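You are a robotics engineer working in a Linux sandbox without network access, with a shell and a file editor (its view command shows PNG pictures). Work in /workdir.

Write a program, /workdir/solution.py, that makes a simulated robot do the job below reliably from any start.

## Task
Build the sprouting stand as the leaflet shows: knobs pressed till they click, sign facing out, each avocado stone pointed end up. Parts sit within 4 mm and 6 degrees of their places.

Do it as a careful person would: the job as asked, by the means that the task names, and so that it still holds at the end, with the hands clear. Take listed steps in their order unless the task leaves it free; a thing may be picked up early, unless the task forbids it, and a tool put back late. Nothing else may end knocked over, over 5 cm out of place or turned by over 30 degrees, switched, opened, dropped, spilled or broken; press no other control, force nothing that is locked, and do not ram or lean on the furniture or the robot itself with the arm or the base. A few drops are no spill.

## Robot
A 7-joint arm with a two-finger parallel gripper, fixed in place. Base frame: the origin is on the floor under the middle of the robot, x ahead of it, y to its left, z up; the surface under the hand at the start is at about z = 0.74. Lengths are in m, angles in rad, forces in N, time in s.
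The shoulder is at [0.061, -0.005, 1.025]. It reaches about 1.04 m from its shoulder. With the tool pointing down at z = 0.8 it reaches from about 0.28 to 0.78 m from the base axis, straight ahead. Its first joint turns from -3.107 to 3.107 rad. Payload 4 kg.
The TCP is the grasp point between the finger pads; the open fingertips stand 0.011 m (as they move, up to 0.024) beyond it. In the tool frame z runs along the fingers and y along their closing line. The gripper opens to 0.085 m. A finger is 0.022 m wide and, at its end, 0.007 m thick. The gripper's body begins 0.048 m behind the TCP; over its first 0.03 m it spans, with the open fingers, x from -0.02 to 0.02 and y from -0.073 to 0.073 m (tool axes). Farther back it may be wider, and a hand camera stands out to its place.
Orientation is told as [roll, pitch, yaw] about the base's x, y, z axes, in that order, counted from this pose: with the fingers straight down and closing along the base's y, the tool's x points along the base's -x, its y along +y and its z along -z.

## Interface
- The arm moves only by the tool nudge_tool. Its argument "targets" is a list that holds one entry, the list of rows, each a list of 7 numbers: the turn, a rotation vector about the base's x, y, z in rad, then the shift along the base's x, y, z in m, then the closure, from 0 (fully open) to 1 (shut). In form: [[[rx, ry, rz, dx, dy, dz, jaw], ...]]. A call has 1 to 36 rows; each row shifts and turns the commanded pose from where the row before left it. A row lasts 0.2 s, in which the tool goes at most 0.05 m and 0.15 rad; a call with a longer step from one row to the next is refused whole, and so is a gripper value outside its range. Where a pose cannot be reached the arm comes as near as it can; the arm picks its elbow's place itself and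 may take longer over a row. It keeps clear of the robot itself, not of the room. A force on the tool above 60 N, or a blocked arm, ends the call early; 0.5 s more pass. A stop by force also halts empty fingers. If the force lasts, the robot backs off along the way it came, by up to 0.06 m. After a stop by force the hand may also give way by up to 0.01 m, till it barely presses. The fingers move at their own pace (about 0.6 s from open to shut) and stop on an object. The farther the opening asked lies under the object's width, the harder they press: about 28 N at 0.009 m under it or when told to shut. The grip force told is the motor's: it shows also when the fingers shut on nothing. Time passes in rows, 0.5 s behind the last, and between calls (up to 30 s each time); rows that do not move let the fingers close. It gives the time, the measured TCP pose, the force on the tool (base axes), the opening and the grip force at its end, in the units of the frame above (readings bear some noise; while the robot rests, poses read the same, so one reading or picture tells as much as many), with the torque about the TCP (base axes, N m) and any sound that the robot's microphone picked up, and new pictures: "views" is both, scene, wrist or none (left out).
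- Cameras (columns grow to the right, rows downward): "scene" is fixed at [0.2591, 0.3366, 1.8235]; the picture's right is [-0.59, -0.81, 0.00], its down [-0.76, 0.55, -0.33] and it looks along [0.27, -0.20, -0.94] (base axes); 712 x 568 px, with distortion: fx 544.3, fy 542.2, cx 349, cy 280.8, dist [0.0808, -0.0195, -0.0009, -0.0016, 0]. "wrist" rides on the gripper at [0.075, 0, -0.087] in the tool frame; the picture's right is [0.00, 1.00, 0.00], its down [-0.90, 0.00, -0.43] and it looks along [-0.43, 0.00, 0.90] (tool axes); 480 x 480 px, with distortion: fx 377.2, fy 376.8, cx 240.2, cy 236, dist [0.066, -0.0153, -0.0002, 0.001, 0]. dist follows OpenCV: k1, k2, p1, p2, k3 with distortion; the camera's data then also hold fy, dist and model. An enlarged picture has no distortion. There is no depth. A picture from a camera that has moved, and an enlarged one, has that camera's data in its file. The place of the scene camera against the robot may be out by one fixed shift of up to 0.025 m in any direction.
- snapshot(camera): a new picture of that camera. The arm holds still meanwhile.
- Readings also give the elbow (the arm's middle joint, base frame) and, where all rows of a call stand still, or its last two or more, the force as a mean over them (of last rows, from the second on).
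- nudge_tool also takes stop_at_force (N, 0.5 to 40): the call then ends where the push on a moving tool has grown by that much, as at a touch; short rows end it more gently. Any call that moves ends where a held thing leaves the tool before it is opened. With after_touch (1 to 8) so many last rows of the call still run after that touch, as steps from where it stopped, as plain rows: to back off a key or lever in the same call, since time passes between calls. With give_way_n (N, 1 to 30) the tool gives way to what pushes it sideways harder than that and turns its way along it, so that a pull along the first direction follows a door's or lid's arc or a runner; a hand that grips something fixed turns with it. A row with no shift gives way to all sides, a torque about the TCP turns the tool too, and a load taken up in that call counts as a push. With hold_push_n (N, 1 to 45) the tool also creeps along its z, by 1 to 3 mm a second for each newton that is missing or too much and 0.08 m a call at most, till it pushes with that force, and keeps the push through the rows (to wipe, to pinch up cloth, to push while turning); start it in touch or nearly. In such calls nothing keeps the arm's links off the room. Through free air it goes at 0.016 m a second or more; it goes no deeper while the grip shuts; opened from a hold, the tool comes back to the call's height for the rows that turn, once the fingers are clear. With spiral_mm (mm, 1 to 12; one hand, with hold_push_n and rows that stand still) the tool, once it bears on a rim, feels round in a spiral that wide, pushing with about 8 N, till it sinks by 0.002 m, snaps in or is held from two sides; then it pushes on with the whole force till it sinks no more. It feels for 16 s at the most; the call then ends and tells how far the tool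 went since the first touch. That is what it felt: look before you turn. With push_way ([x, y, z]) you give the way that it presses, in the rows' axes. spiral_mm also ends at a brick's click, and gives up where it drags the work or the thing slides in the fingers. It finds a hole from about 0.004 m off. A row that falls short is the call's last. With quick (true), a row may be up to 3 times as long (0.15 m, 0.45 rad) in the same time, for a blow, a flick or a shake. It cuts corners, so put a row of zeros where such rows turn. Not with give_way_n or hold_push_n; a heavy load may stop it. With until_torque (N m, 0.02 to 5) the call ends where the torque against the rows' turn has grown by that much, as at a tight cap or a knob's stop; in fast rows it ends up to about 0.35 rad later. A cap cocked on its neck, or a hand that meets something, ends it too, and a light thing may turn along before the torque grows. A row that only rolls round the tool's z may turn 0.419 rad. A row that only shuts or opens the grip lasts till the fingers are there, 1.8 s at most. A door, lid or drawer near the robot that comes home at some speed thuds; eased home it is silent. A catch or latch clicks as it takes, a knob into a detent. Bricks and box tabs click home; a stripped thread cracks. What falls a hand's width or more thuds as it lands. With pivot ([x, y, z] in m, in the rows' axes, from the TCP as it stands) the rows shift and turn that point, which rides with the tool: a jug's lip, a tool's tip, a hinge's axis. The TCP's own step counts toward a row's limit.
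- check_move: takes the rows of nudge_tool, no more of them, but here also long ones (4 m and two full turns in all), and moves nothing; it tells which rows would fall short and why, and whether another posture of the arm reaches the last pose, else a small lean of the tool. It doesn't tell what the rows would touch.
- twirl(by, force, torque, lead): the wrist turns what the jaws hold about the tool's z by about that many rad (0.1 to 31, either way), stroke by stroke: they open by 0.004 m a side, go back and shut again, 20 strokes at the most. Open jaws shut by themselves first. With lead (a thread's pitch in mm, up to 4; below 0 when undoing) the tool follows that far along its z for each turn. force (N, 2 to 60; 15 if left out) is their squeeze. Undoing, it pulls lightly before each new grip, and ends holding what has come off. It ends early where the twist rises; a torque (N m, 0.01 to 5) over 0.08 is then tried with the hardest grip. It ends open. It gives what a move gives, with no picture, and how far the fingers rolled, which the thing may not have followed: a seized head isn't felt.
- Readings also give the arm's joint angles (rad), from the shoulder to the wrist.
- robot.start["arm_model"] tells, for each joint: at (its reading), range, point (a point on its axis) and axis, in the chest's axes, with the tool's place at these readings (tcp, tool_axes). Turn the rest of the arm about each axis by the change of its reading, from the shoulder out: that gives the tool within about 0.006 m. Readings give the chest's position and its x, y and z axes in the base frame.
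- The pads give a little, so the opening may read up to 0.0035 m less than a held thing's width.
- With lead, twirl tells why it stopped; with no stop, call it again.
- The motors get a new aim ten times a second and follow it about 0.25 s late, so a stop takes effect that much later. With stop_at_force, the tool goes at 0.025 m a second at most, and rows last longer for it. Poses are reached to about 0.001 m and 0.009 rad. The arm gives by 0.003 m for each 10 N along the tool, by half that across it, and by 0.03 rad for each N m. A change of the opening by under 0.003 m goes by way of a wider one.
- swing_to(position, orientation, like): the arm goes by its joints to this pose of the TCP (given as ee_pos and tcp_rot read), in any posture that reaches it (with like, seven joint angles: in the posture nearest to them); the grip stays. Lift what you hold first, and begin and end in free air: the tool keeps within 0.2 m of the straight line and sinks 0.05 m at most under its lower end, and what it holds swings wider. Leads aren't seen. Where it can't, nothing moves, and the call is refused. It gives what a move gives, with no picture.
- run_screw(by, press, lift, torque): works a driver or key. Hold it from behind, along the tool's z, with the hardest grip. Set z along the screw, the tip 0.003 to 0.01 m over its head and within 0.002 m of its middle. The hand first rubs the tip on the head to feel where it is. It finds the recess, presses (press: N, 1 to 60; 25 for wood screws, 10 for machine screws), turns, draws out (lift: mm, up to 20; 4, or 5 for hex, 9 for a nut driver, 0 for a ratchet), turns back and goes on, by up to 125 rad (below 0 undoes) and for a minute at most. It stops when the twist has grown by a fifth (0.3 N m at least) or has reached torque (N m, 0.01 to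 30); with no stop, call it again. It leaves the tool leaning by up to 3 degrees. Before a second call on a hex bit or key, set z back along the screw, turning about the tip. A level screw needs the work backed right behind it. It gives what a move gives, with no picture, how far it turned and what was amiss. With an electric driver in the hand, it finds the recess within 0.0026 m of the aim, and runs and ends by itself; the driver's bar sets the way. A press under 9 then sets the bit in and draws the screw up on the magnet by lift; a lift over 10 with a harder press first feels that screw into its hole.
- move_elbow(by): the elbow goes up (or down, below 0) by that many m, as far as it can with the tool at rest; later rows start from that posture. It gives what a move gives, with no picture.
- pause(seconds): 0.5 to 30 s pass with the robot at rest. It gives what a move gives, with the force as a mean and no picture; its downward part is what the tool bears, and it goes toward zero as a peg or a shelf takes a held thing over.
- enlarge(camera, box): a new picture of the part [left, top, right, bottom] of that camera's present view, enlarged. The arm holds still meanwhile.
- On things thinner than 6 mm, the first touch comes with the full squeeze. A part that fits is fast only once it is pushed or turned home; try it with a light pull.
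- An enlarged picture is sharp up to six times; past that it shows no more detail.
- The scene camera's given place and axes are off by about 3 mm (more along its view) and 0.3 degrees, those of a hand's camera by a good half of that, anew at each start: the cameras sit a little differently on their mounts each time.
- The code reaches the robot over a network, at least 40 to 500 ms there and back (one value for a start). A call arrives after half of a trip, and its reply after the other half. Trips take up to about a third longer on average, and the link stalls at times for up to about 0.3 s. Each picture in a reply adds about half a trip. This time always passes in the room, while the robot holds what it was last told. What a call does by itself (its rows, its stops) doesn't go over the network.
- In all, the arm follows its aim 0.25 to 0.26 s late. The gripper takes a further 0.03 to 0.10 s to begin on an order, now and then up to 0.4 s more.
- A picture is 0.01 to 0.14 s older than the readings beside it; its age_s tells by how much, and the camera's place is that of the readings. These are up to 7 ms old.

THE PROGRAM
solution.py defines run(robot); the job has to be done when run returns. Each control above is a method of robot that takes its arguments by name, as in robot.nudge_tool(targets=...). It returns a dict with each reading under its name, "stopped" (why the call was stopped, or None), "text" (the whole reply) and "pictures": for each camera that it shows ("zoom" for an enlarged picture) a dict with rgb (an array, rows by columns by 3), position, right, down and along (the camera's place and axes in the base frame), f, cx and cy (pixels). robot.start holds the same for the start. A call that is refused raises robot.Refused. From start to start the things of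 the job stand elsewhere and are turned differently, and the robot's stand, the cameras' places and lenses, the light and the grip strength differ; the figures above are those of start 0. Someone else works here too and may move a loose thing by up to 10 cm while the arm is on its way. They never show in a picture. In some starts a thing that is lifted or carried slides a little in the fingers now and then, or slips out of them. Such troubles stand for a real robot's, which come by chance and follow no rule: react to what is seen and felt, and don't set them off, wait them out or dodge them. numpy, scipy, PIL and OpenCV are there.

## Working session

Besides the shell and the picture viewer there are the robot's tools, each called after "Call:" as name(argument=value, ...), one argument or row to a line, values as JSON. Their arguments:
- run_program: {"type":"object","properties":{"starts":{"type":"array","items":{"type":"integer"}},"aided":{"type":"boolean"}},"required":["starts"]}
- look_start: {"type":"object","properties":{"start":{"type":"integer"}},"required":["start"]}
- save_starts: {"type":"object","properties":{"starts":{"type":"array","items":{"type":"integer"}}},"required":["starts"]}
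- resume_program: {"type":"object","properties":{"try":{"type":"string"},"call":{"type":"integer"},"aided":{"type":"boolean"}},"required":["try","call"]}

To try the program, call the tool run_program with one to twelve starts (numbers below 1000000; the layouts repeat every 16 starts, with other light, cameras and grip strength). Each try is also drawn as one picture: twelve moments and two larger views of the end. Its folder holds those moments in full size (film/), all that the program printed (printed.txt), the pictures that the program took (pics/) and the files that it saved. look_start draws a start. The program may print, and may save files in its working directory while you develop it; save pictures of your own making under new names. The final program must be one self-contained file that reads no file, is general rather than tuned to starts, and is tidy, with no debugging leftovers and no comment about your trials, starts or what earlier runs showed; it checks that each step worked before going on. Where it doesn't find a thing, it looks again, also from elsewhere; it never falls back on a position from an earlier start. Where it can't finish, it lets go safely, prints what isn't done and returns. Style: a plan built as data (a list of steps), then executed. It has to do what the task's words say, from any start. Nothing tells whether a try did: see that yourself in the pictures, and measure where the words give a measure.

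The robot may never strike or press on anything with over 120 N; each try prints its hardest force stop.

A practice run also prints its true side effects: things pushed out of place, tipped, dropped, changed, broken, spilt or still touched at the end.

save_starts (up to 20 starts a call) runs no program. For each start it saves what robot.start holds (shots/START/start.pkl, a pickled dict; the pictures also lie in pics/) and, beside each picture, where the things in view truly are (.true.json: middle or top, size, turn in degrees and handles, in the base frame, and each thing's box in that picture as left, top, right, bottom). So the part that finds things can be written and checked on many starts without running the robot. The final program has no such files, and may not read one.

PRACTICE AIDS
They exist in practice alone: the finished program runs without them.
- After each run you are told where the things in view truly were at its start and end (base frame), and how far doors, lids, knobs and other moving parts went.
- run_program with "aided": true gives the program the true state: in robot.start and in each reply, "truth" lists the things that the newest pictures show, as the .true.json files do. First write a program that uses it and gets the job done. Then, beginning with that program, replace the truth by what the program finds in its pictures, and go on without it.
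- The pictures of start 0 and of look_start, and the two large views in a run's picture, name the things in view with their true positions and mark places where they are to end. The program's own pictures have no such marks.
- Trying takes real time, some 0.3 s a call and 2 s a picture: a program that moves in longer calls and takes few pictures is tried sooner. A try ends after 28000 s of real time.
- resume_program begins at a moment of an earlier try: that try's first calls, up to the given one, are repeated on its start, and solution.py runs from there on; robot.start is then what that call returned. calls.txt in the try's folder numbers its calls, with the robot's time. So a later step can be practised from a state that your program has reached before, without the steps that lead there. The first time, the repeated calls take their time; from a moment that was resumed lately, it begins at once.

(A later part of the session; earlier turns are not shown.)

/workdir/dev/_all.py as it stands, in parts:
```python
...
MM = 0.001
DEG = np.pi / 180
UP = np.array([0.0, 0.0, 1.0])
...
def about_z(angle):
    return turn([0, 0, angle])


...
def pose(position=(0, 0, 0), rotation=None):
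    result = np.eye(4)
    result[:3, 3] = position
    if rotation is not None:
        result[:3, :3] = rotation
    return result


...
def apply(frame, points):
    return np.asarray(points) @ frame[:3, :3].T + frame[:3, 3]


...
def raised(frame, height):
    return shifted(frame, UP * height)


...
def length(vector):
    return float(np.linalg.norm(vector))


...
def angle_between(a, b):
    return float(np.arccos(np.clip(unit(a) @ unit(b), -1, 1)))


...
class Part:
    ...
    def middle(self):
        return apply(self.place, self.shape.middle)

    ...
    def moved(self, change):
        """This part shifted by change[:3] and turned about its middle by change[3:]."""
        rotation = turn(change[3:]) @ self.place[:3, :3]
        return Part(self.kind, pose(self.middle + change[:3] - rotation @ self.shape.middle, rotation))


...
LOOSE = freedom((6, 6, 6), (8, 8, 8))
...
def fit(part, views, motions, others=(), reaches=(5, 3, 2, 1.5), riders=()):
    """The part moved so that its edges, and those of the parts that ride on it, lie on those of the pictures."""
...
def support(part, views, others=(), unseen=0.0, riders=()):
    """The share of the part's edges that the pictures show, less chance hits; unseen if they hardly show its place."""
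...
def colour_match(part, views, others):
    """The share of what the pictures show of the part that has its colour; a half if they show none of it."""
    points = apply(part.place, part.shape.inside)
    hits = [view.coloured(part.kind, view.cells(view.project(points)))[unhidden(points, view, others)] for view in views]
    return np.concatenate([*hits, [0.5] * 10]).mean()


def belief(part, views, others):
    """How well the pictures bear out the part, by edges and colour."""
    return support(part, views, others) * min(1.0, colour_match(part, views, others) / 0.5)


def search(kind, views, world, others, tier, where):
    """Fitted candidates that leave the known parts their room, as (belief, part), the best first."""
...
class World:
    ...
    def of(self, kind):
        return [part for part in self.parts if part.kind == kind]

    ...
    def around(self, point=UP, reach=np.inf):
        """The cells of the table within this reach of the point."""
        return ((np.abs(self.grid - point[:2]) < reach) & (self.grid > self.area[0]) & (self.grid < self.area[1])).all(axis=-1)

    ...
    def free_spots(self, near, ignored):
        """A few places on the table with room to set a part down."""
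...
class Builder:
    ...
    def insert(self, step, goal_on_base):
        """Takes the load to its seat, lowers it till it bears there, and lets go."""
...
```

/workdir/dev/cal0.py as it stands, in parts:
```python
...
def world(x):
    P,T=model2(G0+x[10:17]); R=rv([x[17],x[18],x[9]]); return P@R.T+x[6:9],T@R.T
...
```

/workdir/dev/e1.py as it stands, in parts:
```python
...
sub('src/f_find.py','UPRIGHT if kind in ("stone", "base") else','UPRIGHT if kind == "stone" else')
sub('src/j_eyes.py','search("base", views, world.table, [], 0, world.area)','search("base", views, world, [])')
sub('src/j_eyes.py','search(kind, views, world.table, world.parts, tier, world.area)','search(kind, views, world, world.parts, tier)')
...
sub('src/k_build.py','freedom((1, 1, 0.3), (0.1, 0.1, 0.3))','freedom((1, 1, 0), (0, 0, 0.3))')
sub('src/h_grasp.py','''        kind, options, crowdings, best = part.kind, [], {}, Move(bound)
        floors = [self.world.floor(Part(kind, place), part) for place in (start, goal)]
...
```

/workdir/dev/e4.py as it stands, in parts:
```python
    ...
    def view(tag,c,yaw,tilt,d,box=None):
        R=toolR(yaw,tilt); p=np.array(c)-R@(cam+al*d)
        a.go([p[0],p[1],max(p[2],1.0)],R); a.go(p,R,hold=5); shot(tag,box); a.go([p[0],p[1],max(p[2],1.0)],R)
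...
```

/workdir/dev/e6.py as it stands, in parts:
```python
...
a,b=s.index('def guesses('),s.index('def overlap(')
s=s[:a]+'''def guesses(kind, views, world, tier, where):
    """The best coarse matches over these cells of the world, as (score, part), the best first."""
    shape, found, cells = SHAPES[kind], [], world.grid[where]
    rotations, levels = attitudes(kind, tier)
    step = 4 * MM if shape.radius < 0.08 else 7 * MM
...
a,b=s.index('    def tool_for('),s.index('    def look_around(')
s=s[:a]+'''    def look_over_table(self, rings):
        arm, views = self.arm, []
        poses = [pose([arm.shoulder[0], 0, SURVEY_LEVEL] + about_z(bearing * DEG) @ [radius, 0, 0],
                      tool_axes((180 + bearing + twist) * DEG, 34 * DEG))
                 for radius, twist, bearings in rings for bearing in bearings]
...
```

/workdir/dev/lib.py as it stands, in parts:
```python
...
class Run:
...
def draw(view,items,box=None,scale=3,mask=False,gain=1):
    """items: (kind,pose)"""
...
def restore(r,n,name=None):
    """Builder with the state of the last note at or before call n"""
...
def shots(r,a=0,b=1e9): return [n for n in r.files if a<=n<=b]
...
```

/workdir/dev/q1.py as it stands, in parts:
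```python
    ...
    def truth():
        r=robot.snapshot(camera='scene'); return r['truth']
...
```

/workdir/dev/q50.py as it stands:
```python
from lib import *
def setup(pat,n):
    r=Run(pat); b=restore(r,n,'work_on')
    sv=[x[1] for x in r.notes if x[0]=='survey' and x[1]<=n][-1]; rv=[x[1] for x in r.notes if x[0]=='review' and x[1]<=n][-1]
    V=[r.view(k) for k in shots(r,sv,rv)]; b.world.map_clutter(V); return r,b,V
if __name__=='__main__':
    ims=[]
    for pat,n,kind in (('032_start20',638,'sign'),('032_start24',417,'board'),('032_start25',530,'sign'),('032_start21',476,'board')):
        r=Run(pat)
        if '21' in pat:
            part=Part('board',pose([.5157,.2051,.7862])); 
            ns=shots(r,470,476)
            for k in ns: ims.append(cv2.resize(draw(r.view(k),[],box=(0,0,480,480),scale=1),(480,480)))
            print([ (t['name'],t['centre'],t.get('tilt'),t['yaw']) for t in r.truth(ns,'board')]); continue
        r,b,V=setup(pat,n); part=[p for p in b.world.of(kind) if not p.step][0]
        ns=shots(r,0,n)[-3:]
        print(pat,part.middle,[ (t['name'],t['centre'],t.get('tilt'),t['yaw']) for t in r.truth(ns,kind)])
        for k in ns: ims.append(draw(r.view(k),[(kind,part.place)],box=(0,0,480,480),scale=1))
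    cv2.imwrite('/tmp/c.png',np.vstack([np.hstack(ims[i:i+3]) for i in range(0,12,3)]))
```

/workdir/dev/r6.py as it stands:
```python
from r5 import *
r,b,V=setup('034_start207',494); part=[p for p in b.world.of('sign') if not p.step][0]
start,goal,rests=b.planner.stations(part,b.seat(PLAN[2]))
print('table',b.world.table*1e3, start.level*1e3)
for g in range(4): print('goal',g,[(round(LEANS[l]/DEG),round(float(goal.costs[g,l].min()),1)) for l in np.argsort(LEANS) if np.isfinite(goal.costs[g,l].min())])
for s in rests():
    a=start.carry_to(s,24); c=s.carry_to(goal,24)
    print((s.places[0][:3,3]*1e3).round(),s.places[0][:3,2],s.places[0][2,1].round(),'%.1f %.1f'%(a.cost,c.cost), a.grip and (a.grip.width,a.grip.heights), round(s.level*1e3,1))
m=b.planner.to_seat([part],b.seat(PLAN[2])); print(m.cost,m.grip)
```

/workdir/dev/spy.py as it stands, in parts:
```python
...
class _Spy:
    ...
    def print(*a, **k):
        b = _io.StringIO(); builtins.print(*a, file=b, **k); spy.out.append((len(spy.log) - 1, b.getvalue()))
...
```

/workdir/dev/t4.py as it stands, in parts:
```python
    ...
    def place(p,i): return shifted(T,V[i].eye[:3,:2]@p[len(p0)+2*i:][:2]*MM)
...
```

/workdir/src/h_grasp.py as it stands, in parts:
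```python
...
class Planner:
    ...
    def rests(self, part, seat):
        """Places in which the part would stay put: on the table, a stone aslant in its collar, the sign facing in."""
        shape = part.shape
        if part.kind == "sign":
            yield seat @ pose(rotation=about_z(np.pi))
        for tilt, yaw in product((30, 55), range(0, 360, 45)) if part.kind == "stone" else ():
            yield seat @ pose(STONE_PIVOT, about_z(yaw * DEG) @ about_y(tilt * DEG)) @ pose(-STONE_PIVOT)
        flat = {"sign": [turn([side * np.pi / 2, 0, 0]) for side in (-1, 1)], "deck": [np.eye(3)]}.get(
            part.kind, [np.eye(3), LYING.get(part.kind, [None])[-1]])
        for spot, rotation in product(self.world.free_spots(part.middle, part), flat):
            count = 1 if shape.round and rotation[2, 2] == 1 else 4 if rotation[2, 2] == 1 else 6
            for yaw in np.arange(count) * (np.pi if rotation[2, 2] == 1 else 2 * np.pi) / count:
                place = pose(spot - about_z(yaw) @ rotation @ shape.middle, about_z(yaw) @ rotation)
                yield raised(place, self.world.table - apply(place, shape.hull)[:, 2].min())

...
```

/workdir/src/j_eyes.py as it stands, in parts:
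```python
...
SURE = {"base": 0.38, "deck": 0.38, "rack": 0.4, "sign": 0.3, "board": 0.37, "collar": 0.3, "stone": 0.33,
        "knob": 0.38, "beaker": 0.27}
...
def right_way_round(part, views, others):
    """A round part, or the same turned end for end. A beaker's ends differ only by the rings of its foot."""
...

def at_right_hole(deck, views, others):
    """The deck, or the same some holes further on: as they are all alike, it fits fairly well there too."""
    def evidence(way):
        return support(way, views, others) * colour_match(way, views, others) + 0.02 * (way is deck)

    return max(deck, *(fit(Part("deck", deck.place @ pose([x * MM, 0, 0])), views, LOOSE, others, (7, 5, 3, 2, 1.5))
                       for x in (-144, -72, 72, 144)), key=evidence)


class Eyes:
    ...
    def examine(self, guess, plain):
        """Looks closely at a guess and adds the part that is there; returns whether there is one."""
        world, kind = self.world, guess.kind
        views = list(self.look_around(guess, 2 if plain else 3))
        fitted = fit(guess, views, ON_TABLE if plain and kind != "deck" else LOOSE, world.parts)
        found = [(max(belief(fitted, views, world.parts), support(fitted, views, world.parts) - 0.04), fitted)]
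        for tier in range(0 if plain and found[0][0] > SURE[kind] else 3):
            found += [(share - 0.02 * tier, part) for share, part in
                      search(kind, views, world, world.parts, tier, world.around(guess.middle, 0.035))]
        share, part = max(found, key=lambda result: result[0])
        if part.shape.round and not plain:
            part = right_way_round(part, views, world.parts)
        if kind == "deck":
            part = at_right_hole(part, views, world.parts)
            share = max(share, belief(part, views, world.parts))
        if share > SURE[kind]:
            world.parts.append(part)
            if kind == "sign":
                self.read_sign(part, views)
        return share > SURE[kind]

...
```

```bash
cd /workdir; export OMP_NUM_THREADS=1 OPENBLAS_NUM_THREADS=1; python - <<'E'
import sys; sys.path.insert(0,'dev'); from sub import sub
sub('src/h_grasp.py','''        """Places in which the part would stay put: on the table, a stone aslant in its collar, the sign facing in."""
        shape = part.shape
        if part.kind == "sign":
            yield seat @ pose(rotation=about_z(np.pi))
''','''        """Places in which the part would stay put: on the table, a stone aslant in its collar, the sign facing in
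        or flat on the empty rack, where the hand can come at it from lower down."""
        shape, spots = part.shape, self.world.free_spots(part.middle, part)
        if part.kind == "sign":
            yield seat @ pose(rotation=about_z(np.pi))
            spots += [np.r_[rack.middle[:2], rack.top] for rack in self.world.of("rack")]
''')
sub('src/h_grasp.py','''product(self.world.free_spots(part.middle, part), flat):''','''product(spots, flat):''')
sub('src/h_grasp.py','''                yield raised(place, self.world.table - apply(place, shape.hull)[:, 2].min())''','''                yield raised(place, spot[2] - apply(place, shape.hull)[:, 2].min())''')
E
cd dev; timeout 400 python r6.py | tail -14; python - <<'E'
import pickle
L=pickle.load(open('/workdir/runs/034_start206/log.pkl','rb'))
for n,x in L['out']:
    if 68<=n<=330 and not x.startswith('   support') : print(n,x.rstrip()[:170])
E
```

```text
[325. 575. 742.] [-0.87 -0.5   0.  ] 1.0 24.0 24.0 None 739.8
[528. 512. 759.] [0. 1. 0.] -1.0 2.9 24.0 (58, (27.5, 30.5)) 756.8
[553. 527. 759.] [-0.87  0.5   0.  ] -1.0 2.8 8.1 (58, (27.5, 30.5)) 756.8
[553. 556. 759.] [-0.87 -0.5   0.  ] -1.0 2.9 24.0 (58, (27.5, 30.5)) 756.8
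[528. 570. 759.] [-0. -1.  0.] -1.0 2.9 8.5 (58, (27.5, 30.5)) 756.8
[503. 556. 759.] [ 0.87 -0.5   0.  ] -1.0 3.5 24.0 (80, (2, 18)) 756.8
[503. 527. 759.] [0.87 0.5  0.  ] -1.0 2.8 24.0 (58, (27.5, 30.5)) 756.8
[528. 570. 759.] [ 0. -1.  0.] 1.0 24.0 7.8 None 756.8
[503. 556. 759.] [ 0.87 -0.5   0.  ] 1.0 24.0 24.0 None 756.8
[503. 527. 759.] [0.87 0.5  0.  ] 1.0 24.0 24.0 None 756.8
[528. 512. 759.] [0. 1. 0.] 1.0 24.0 24.0 None 756.8
[553. 527. 759.] [-0.87  0.5   0.  ] 1.0 24.0 7.4 None 756.8
[553. 556. 759.] [-0.87 -0.5   0.  ] 1.0 24.0 24.0 None 756.8
11.943163181503934 Grip(width=58, heights=(27.5, 30.5), turn=0.0, tip=-90, roll=0.0, x=0, y=0.0, shoulder=-inf, cost=0.0)
68 left end board: the part left the fingers
68 free_hand
70 survey [board(558.3,345.1,796.8 y-90.0 t0.0) board(558.3,345.1,805.8 y-90.0 t0.0) board(558.3,345.1,814.8 y-90.0 t0.0)..]
96 review [v76 v78 v80..]
96   relocate base(550.3,225.1,754.8 y-90.0 t0.0) [v76 v78 v80..] -> True base(550.0,225.2,754.8 y-90.0 t0.0) 0.3s
96 find_all [v76 v78 v80..] # False [board(558.3,345.1,796.8 y-90.0 t0.0) board(558.3,345.1,805.8 y-90.0 t0.0) board(558.3,345.1,814.8 y-90.0 t0.0)..]
96    search board 0 0.21@604,397,790t0 0.17@504,596,790t0 0.15@554,569,790t0 4.1s
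96    search board 1 0.40@617,548,785t93 0.36@613,419,745t94 0.34@529,437,744t90 0.33@606,563,795t3 0.24@574,477,760t89 40.2s
96    search board 2 0.56@612,564,789t13 0.33@574,476,769t120 0.29@509,440,751t92 0.26@614,552,780t90 0.25@583,460,763t68 113.7s
96 examine board(611.7,564.0,788.8 y-3.6 t13.2) False
105    search board 0 0.14@604,566,790t0 1.7s
105    search board 1 0.25@616,535,803t15 0.22@614,593,767t87 0.19@583,551,775t89 0.17@612,565,800t2 0.14@619,578,780t94 5.0s
105    search board 2 0.33@612,564,789t15 0.22@579,537,794t90 0.19@598,560,772t92 0.18@584,567,783t88 0.18@593,530,778t145 10.2s
105 examine board(612.6,419.4,744.7 y-82.3 t93.6) False
114    search board 0 0.13@624,402,790t0 0.10@608,450,790t0 0.09@587,446,790t0 0.07@595,405,790t0 1.4s
114    search board 1 0.22@634,434,745t94 0.15@605,412,791t31 0.15@613,419,742t93 0.13@595,450,758t94 0.13@608,401,769t95 4.7s
114    search board 2 0.23@631,410,753t89 0.23@592,446,778t39 0.22@583,447,784t56 0.18@624,405,793t34 0.13@600,446,792t143 9.2s
114 examine board(528.9,437.2,743.7 y-98.9 t89.5) False
123    search board 0 0.19@527,415,790t0 0.14@543,435,790t0 0.10@547,461,790t0 0.09@515,439,790t0 1.4s
123    search board 1 0.29@528,437,745t92 0.19@546,411,781t93 0.15@552,468,797t91 0.13@508,434,757t84 0.11@559,462,820t15 4.7s
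123    search board 2 0.20@545,434,750t94 0.17@557,469,778t145 0.17@507,439,752t90 0.13@559,463,809t37 0.08@515,421,770t53 8.3s
123 examine board(574.5,475.8,768.9 y-79.7 t119.6) False
131    search board 0 0.12@556,496,790t0 0.10@585,457,790t0 0.09@559,477,790t0 0.09@547,450,790t0 0.07@576,449,790t0 1.6s
131    search board 1 0.15@596,481,744t91 0.15@574,477,758t98 0.14@572,469,773t93 0.12@556,473,790t16 0.12@581,452,792t15 5.1s
131    search board 2 0.31@575,473,759t113 0.18@590,469,775t142 0.17@591,455,760t70 0.15@570,456,767t89 0.12@582,461,773t71 9.5s
131 examine board(614.2,552.1,779.9 y170.0 t90.4) False
140    search board 0  1.3s
140    search board 1 0.22@616,535,803t14 0.21@619,580,779t91 0.19@582,571,772t91 0.13@598,531,760t92 4.2s
140    search board 2 0.25@598,552,777t91 0.24@599,566,765t90 0.20@580,547,785t90 0.17@581,570,793t87 0.16@580,533,793t94 9.9s
164    search board 0 0.20@491,-400,790t0 0.11@554,569,790t0 4.6s
164    search board 1 0.34@613,420,743t92 0.29@529,437,744t89 0.23@490,-401,804t23 0.19@574,477,762t97 0.18@582,460,773t81 42.1s
164    search board 2 0.35@582,460,768t60 0.33@575,476,768t118 0.28@529,439,754t83 0.22@631,416,749t92 0.15@533,563,767t122 109.7s
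164 examine board(581.9,459.6,768.1 y-77.3 t59.9) False
173    search board 0 0.10@557,486,790t0 0.09@582,437,790t0 0.06@578,486,790t0 1.4s
173    search board 1 0.17@557,462,821t27 0.17@581,460,775t85 0.16@573,473,790t15 0.13@567,484,799t89 0.13@586,459,760t87 4.7s
173    search board 2 0.22@583,463,779t124 0.21@579,486,772t89 0.21@582,462,768t82 0.18@580,471,757t88 0.14@569,467,790t90 9.9s
173 examine board(489.8,-400.8,804.1 y-15.4 t23.3) False
186    search board 0 0.19@492,-398,790t0 0.13@519,-371,790t0 0.13@510,-412,790t0 1.2s
186    search board 1 0.22@507,-370,786t2 0.20@501,-397,769t94 0.20@487,-416,806t16 3.6s
186    search board 2 0.22@507,-371,782t165 0.20@495,-411,777t90 0.19@508,-414,756t94 0.16@486,-417,767t94 0.15@508,-373,794t15 6.7s
186 examine board(603.4,562.7,794.4 y-1.9 t3.6) False
195    search board 0 0.09@593,534,790t0 1.3s
195    search board 1 0.26@594,570,775t93 0.18@617,553,799t3 0.17@570,538,758t94 0.14@599,543,774t88 4.5s
195    search board 2 0.25@593,532,769t130 0.24@577,543,789t90 0.23@597,560,772t95 0.22@577,554,779t91 0.11@576,530,762t93 10.0s
195 examine board(558.3,104.4,811.4 y-90.0 t1.5) False
205    search board 0  1.4s
205    search board 1 0.22@557,106,795t1 0.20@545,81,765t90 0.20@529,85,784t93 0.16@576,131,775t88 3.9s
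205    search board 2 0.17@540,104,770t90 0.16@577,125,771t109 0.13@525,114,804t36 0.11@525,135,811t35 7.1s
205 work_on left end board
205 left end board: a board is nowhere to be seen
205 free_hand
207 survey [board(558.0,345.2,796.8 y-90.0 t0.0) board(558.0,345.2,805.8 y-90.0 t0.0) board(558.0,345.2,814.8 y-90.0 t0.0)..]
231 review [v211 v213 v215..]
231   relocate base(550.0,225.2,754.8 y-90.0 t0.0) [v211 v213 v215..] -> True base(550.2,225.1,754.8 y-90.0 t0.0) 0.2s
231 find_all [v211 v213 v215..] # False [board(558.0,345.2,796.8 y-90.0 t0.0) board(558.0,345.2,805.8 y-90.0 t0.0) board(558.0,345.2,814.8 y-90.0 t0.0)..]
231    search board 0 0.29@528,-358,790t0 0.25@496,-406,790t0 0.20@491,-414,790t0 0.14@555,569,790t0 4.3s
231    search board 1 0.40@607,562,812t7 0.36@619,554,761t96 0.33@529,437,743t90 0.32@612,418,746t90 0.29@573,536,822t92 48.1s
231    search board 2 0.34@946,223,779t95 0.33@575,476,769t118 0.30@955,-321,781t162 0.29@783,181,774t87 0.29@509,441,752t91 144.3s
231 examine board(606.8,562.4,812.1 y-2.6 t6.6) False
243    search board 0  1.4s
243    search board 1 0.23@616,546,784t89 0.21@604,565,812t1 0.16@593,563,814t2 0.08@603,570,792t30 4.6s
243    search board 2 0.20@581,559,769t124 0.18@594,550,781t55 9.6s
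243 examine board(619.0,553.8,760.9 y-4.4 t95.9) False
252    search board 0 0.10@620,533,790t0 0.06@609,556,790t0 1.2s
252    search board 1 0.22@586,565,774t90 0.12@621,547,766t89 0.12@599,530,758t89 4.0s
252    search board 2 0.26@583,557,771t90 0.20@589,544,780t88 0.18@592,560,796t127 8.7s
252 examine board(945.8,222.6,779.4 y162.1 t95.4) False
260    search board 0  0.0s
260    search board 1 0.19@956,207,784t94 0.18@952,190,805t16 0.16@956,217,806t23 0.11@953,239,783t90 0.08@911,234,751t94 1.6s
260    search board 2 0.32@958,226,797t156 0.24@956,195,774t152 0.23@955,200,797t163 0.16@958,233,802t165 0.16@952,227,779t92 3.6s
260 examine board(529.2,437.4,743.0 y-99.0 t89.6) False
268    search board 0 0.12@512,421,790t0 0.11@517,445,790t0 0.10@528,414,790t0 0.09@547,462,790t0 1.3s
268    search board 1 0.28@509,442,746t91 0.15@547,415,767t91 0.14@532,441,769t92 0.13@555,458,783t88 0.12@559,470,815t2 3.8s
268    search board 2 0.29@528,440,755t88 0.19@532,448,768t93 0.16@560,465,760t87 0.14@556,469,769t109 0.11@508,436,752t90 8.1s
291    search board 0 0.21@777,145,790t0 0.17@492,-396,790t0 0.12@625,393,790t0 0.11@553,568,790t0 5.3s
291    search board 1 0.34@613,420,741t91 0.28@529,438,743t89 0.26@605,559,815t5 0.21@575,476,764t99 0.17@486,-415,799t6 51.3s
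291    search board 2 0.41@821,164,770t162 0.37@582,460,768t61 0.30@574,477,771t119 0.28@529,439,754t84 0.21@785,182,769t89 148.9s
291 examine board(821.1,164.3,769.7 y-179.2 t161.9) False
304    search board 0 0.13@792,193,790t0 0.12@817,175,790t0 0.11@789,143,790t0 0.10@790,177,790t0 0.07@819,141,790t0 1.3s
304    search board 1 0.22@799,193,762t89 0.21@804,165,758t85 0.17@823,178,750t88 0.14@790,152,790t17 0.11@795,161,767t91 3.3s
304    search board 2 0.34@843,176,778t132 0.29@797,142,774t89 0.26@796,193,770t92 0.24@818,154,774t57 0.18@816,191,783t87 5.9s
304 examine board(581.9,460.0,768.0 y-77.7 t61.1) False
314    search board 0 0.11@583,446,790t0 0.09@598,430,790t0 0.09@558,483,790t0 0.07@555,453,790t0 1.3s
314    search board 1 0.23@574,475,759t100 0.16@566,485,774t92 0.15@582,477,744t92 0.13@570,453,780t90 0.08@578,457,767t93 4.3s
314    search board 2 0.35@582,459,768t59 0.29@588,457,761t65 0.28@571,475,763t121 0.22@554,466,810t35 9.0s
314 examine board(613.0,420.1,741.1 y-95.3 t91.5) False
323    search board 0 0.12@615,405,790t0 0.11@597,453,790t0 0.09@592,389,790t0 0.09@587,446,790t0 1.5s
323    search board 1 0.24@633,434,745t93 0.13@578,455,775t88 0.13@592,429,784t3 0.13@579,453,821t14 0.12@604,406,758t88 4.2s
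323    search board 2 0.28@613,421,749t91 0.21@632,420,760t90 0.21@628,412,756t109 0.20@591,453,773t72 0.17@580,447,797t159 8.1s
323 examine board(574.3,477.4,770.6 y-70.7 t118.6) False
```

```bash
cd /workdir/dev; export OMP_NUM_THREADS=1 OPENBLAS_NUM_THREADS=1; cat > r8.py <<'E'
from q50 import *
r=Run('034_start206'); b=restore(r,123,'examine'); w=b.world
print([(p.kind,(p.middle*1e3).round()) for p in w.parts])
for t in r.truth(shots(r,76,200),'board'): print(t['centre'],t.get('tilt'),t['yaw'],t['size'])
ims=[]
for a,c in ((124,131),(97,105)):
    ns=shots(r,a,c); V=[r.view(k) for k in ns]
    mid=np.array([.574,.476,.765]) if a>120 else np.array([.612,.564,.789])
    res=search('board',V,w,w.parts,2,w.around(mid,.035))
    s,p=res[0]; print(ns,s,p.middle*1e3,support(p,V,w.parts),[support(p,[v],w.parts) for v in V],colour_match(p,V,w.parts))
    ims+=[draw(v,[('board',p.place)],scale=3) for v in V]
cv2.imwrite('/tmp/c.png',np.vstack([np.hstack([cv2.resize(x,(480,480)) for x in ims[i:i+3]]) for i in range(0,len(ims),3)]))
E
rm -f /tmp/c.png; timeout 400 python r8.py
```

```text
[('base', array([550., 225., 755.])), ('deck', array([682., 226., 758.])), ('rack', array([552., 568., 748.])), ('sign', array([502., 571., 774.])), ('collar', array([729.,  25., 750.])), ('collar', array([584., -35., 750.])), ('collar', array([397., 219., 750.])), ('stone', array([423., 408., 764.])), ('stone', array([570., 425., 768.])), ('stone', array([682., 517., 765.])), ('knob', array([ 691., -134.,  750.])), ('knob', array([405., 336., 750.])), ('beaker', array([775., -92., 786.])), ('beaker', array([409.,  70., 786.])), ('beaker', array([394., -30., 786.])), ('board', array([612., 564., 790.]))]
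[0.574, 0.476, 0.763] 117 -97.0 [0.01, 0.056, 0.09]
[0.612, 0.564, 0.79] 12 -3.0 [0.01, 0.056, 0.09]
[125, 127, 131] 0.31360562974789524 [574.96 472.9  759.39] 0.31360562974789524 [np.float64(0.2136150994024373), np.float64(0.2809201167908152), np.float64(0.41905978599208094)] 0.9728260869565217
[99, 101, 105] 0.25779561491764785 [596.81 536.96 763.33] 0.25779561491764785 [np.float64(0.32438744396604363), np.float64(0.26428901848880504), np.float64(0.16465524402313145)] 0.9225352112676056
```

View /tmp/c.png

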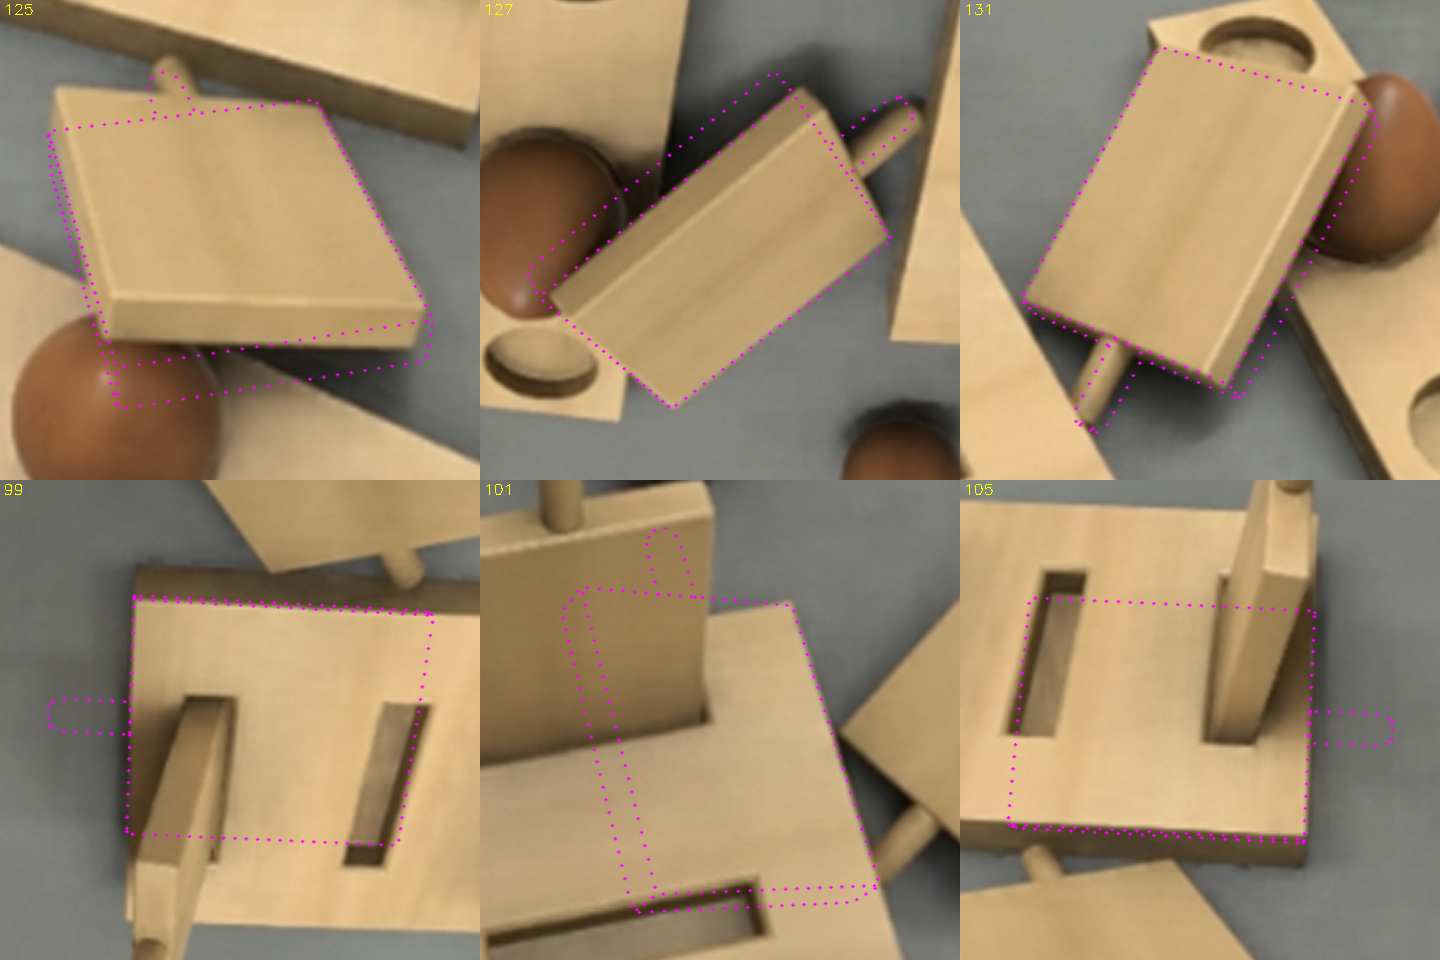

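```bash
cd /workdir/dev; export OMP_NUM_THREADS=1 OPENBLAS_NUM_THREADS=1; nproc; cat > r9.py <<'E'
from q50 import *
from multiprocessing import Pool
def polished(share,part,views,others):
    for _ in range(3):
        rivals=[fit(part.moved(np.r_[0,0,rise*MM,angle*DEG*axis]),views,LOOSE,others,(9,7,5,3,2,1.5))
                for axis in part.place[:3,:3].T for angle in (-18,18) for rise in (-5,5)]
        best=max(((belief(p,views,others),p) for p in rivals),key=lambda x:x[0])
        if best[0]<share+0.02: break
        share,part=best
    return share,part
import re
def job(a):
    pat,n,kind,mid=a
    r=Run(pat); b=restore(r,n,'examine'); w=b.world
    ns=shots(r,n+1)[:3]; V=[r.view(k) for k in ns]
    res=[]
    for tier in (1,2): res+=[(s-.02*tier,p) for s,p in search(kind,V,w,w.parts,tier,w.around(mid,.035))]
    if not res: return ''
    s,p=max(res,key=lambda x:x[0]); t=time.time()
    s2,p2=polished(s+.04,p,V,w.parts); t=time.time()-t
    T=r.truth(shots(r,max(n-40,1),n+12),kind); d=min([length(p2.middle-x['centre']) for x in T]+[1])
    return '%s %d %s %.2f %s -> %.2f %s t%.0f err %.0f  %.0fs'%(pat,n,kind,s,(p.middle*1e3).round(),s2-.04,(p2.middle*1e3).round(),angle_between(p2.axis,UP)/DEG,d*1e3,t)
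jobs=[]
for pat in ['034_start%d'%k for k in (206,200,201,202,203,204,208,209,210,211)]:
    r=Run(pat)
    for n,x in r.out:
        m=re.match(r'examine (board|sign)\(([-\d.]+),([-\d.]+),([-\d.]+) .*False',x)
        if m and n<500: jobs.append((pat,n,m[1],np.array([float(m[i]) for i in (2,3,4)])*MM))
print(len(jobs))
with Pool(min(8,os.cpu_count())) as P:
    for x in P.imap(job,jobs): print(x,flush=True)
E
timeout 560 python r9.py
```

```text
1
56
034_start206 96 board 0.29 [612. 564. 789.] -> 0.29 [612. 564. 789.] t15 err 8  1s
034_start206 105 board 0.20 [634. 434. 745.] -> 0.20 [634. 434. 745.] t94 err 75  1s
034_start206 114 board 0.27 [528. 437. 745.] -> 0.27 [528. 437. 745.] t92 err 63  1s
034_start206 123 board 0.27 [575. 473. 759.] -> 0.47 [574. 476. 764.] t116 err 1  2s
034_start206 131 board 0.21 [598. 552. 777.] -> 0.21 [598. 552. 777.] t91 err 23  1s
034_start206 164 board 0.18 [583. 463. 779.] -> 0.21 [583. 466. 776.] t118 err 18  2s
034_start206 173 board 0.20 [ 507. -370.  786.] -> 0.20 [ 507. -370.  786.] t2 err 849  1s
034_start206 186 board 0.24 [594. 570. 775.] -> 0.24 [594. 570. 775.] t93 err 24  1s
034_start206 195 board 0.20 [557. 106. 795.] -> 0.20 [557. 106. 795.] t1 err 372  1s
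034_start206 231 board 0.21 [616. 546. 784.] -> 0.21 [616. 546. 784.] t89 err 19  1s
034_start206 243 board 0.22 [583. 557. 771.] -> 0.22 [583. 557. 771.] t90 err 36  1s
034_start206 252 board 0.28 [958. 226. 797.] -> 0.50 [958. 225. 801.] t152 err 461  2s
034_start206 260 board 0.26 [509. 442. 746.] -> 0.26 [509. 442. 746.] t91 err 75  1s
034_start206 291 board 0.30 [843. 176. 778.] -> 0.30 [843. 176. 778.] t132 err 403  1s
034_start206 304 board 0.35 [613. 422. 747.] -> 0.35 [613. 422. 747.] t89 err 69  1s
034_start206 314 board 0.24 [613. 421. 749.] -> 0.34 [613. 420. 745.] t90 err 70  3s
034_start206 323 board 0.24 [574. 478. 766.] -> 0.46 [574. 476. 763.] t117 err 0  2s
034_start206 358 board 0.18 [572. 477. 770.] -> 0.43 [574. 476. 763.] t117 err 1  3s
034_start206 420 board 0.26 [607. 568. 762.] -> 0.26 [607. 568. 762.] t86 err 97  1s
034_start206 431 board 0.29 [632. 412. 746.] -> 0.29 [632. 412. 746.] t89 err 88  1s
034_start206 470 board 0.26 [586. 571. 799.] -> 0.26 [586. 571. 799.] t87 err 103  1s
034_start206 481 board 0.26 [613. 420. 751.] -> 0.32 [613. 421. 745.] t90 err 70  2s
034_start206 490 board 0.21 [515. 459. 746.] -> 0.21 [515. 459. 746.] t90 err 64  1s
034_start206 498 board 0.28 [527. 430. 749.] -> 0.34 [527. 430. 748.] t90 err 67  2s
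034_start200 112 board 0.49 [650. 319. 758.] -> 0.49 [650. 319. 758.] t115 err 20  1s
034_start200 201 sign 0.50 [418. 535. 752.] -> 0.50 [418. 535. 752.] t69 err 0  1s
034_start201 88 board 0.55 [601. 454. 801.] -> 0.55 [601. 454. 801.] t1 err 1  1s

034_start201 189 sign 0.57 [495. 355. 754.] -> 0.57 [495. 355. 754.] t90 err 0  1s
034_start202 111 board 0.58 [604. 554. 745.] -> 0.58 [604. 554. 745.] t90 err 1  1s

034_start202 214 sign 0.14 [ 486. -380.  766.] -> 0.14 [ 486. -380.  766.] t160 err 914  1s
034_start202 226 sign 0.13 [ 528. -322.  772.] -> 0.13 [ 528. -322.  772.] t94 err 857  1s
034_start202 266 sign 0.54 [502. 534. 785.] -> 0.54 [502. 534. 785.] t1 err 1  1s
034_start203 116 board 0.56 [568. 498. 767.] -> 0.56 [568. 498. 767.] t90 err 1  1s

034_start203 214 sign 0.38 [450. 436. 769.] -> 0.38 [450. 436. 769.] t0 err 0  1s
034_start204 92 board 0.52 [449. 471. 752.] -> 0.52 [449. 471. 752.] t87 err 0  1s
034_start204 228 sign 0.16 [458. 175. 741.] -> 0.20 [454. 178. 744.] t92 err 43  1s
034_start204 234 sign 0.44 [454. 174. 739.] -> 0.44 [454. 174. 739.] t83 err 48  1s
034_start204 268 sign 0.15 [458. 175. 795.] -> 0.15 [458. 175. 795.] t35 err 39  1s
034_start204 274 sign 0.57 [480. 196. 771.] -> 0.67 [480. 197. 771.] t90 err 1  2s
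034_start208 92 board 0.53 [593. 364. 797.] -> 0.53 [593. 364. 797.] t0 err 1  1s


034_start208 204 sign 0.40 [558. 285. 747.] -> 0.43 [558. 285. 747.] t100 err 1  2s

034_start208 255 sign 0.47 [530. 296. 741.] -> 0.47 [530. 296. 741.] t90 err 1  1s
034_start209 108 board 0.10 [325. 134. 770.] -> 0.17 [326. 134. 764.] t76 err 134  2s
034_start209 116 board 0.58 [325. 268. 768.] -> 0.58 [325. 268. 768.] t90 err 1  1s

034_start209 212 sign 0.43 [558. 291. 753.] -> 0.43 [558. 291. 753.] t97 err 1  1s
034_start210 116 board 0.48 [519. 346. 775.] -> 0.48 [519. 346. 775.] t90 err 1  1s
034_start210 195 sign 0.38 [442. 505. 746.] -> 0.54 [442. 505. 747.] t84 err 1  2s
034_start211 92 board 0.46 [560. 519. 790.] -> 0.46 [560. 519. 790.] t0 err 1  1s
034_start211 187 sign 0.35 [510. 519. 778.] -> 0.35 [510. 519. 778.] t170 err 5  1s
```

```bash
cd /workdir; export OMP_NUM_THREADS=1 OPENBLAS_NUM_THREADS=1; python - <<'E'
import sys; sys.path.insert(0,'dev'); from sub import sub
sub('src/j_eyes.py','''def at_right_hole(deck, views, others):''','''def at_best_tilt(share, part, views, others):
    """The belief in a fallen part and the part, after tipping it every way for as long as that suits the pictures better."""
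    while share > 0.4 * SURE[part.kind]:
        rivals = [fit(part.moved(np.r_[0, 0, rise * MM, angle * DEG * axis]), views, LOOSE, others, (9, 7, 5, 3, 2, 1.5))
                  for axis, angle, rise in product(part.place[:3, :3].T, (-18, 18), (-5, 5))]
        best = max(((belief(rival, views, others) - 0.04, rival) for rival in rivals), key=lambda result: result[0])
        if best[0] < share + 0.02:
            break
        share, part = best
    return share, part


def at_right_hole(deck, views, others):''')
sub('src/j_eyes.py','''            part = right_way_round(part, views, world.parts)
        if kind == "deck":''','''            part = right_way_round(part, views, world.parts)
        elif not plain:
            share, part = at_best_tilt(share, part, views, world.parts)
        if kind == "deck":''')
E
cat dev/mk.sh dev/dropall.py dev/dropflat.py dev/dropbig.py dev/dropsmall.py; cat dev/rep.sh; grep -n BUDGET dev/*.py | grep -v _all | head
```

```text
#!/bin/bash
cd /workdir
if [ "$1" = final ]; then cat src/*.py > solution.py; else cat src/*.py dev/trace.py "$@" dev/spy.py > solution.py; fi
python -m py_compile solution.py && wc -l solution.py
DROP_KINDS=('board','sign','deck','knob','beaker','collar','stone')
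DROP_KINDS=('board','sign')
EARLY=1.5
TILT=0.4
del PLAN[3:]
Builder.look_over_stand=lambda s: True
DROP_KINDS=('board','board','sign','deck')
EARLY=2.5
del PLAN[4:]
Builder.look_over_stand=lambda s: True
DROP_KINDS=('knob','beaker','collar','stone')
TILT=0.8
#!/bin/bash
cd /workdir
for d in runs/$1_start*; do echo == $d; grep -E "^\[[0-9]+\] ([a-z ]+: |Giving|Traceback|set_down|press)" $d/out.txt | cut -c1-150; done
cd dev; export OMP_NUM_THREADS=1 OPENBLAS_NUM_THREADS=1; timeout 200 python q7.py "$1*"; timeout 200 python q9.py "$1*"
dev/drop.py:3:BUDGET=2600
dev/e7.py:53:            if _time.process_time() > globals().get('BUDGET', 1500): raise RuntimeError('dev budget used up')
dev/solution_027.py:2045:            if _time.process_time() > globals().get('BUDGET', 1500): raise RuntimeError('dev budget used up')
dev/spy.py:19:            if _time.process_time() > globals().get('BUDGET', 1500): raise RuntimeError('dev budget used up')
```

```bash
cd /workdir; sed -i 's/^BUDGET=2600/BUDGET=750/' dev/drop.py; dev/mk.sh dev/drop.py dev/dropflat.py
```

```text
2150 solution.py
```

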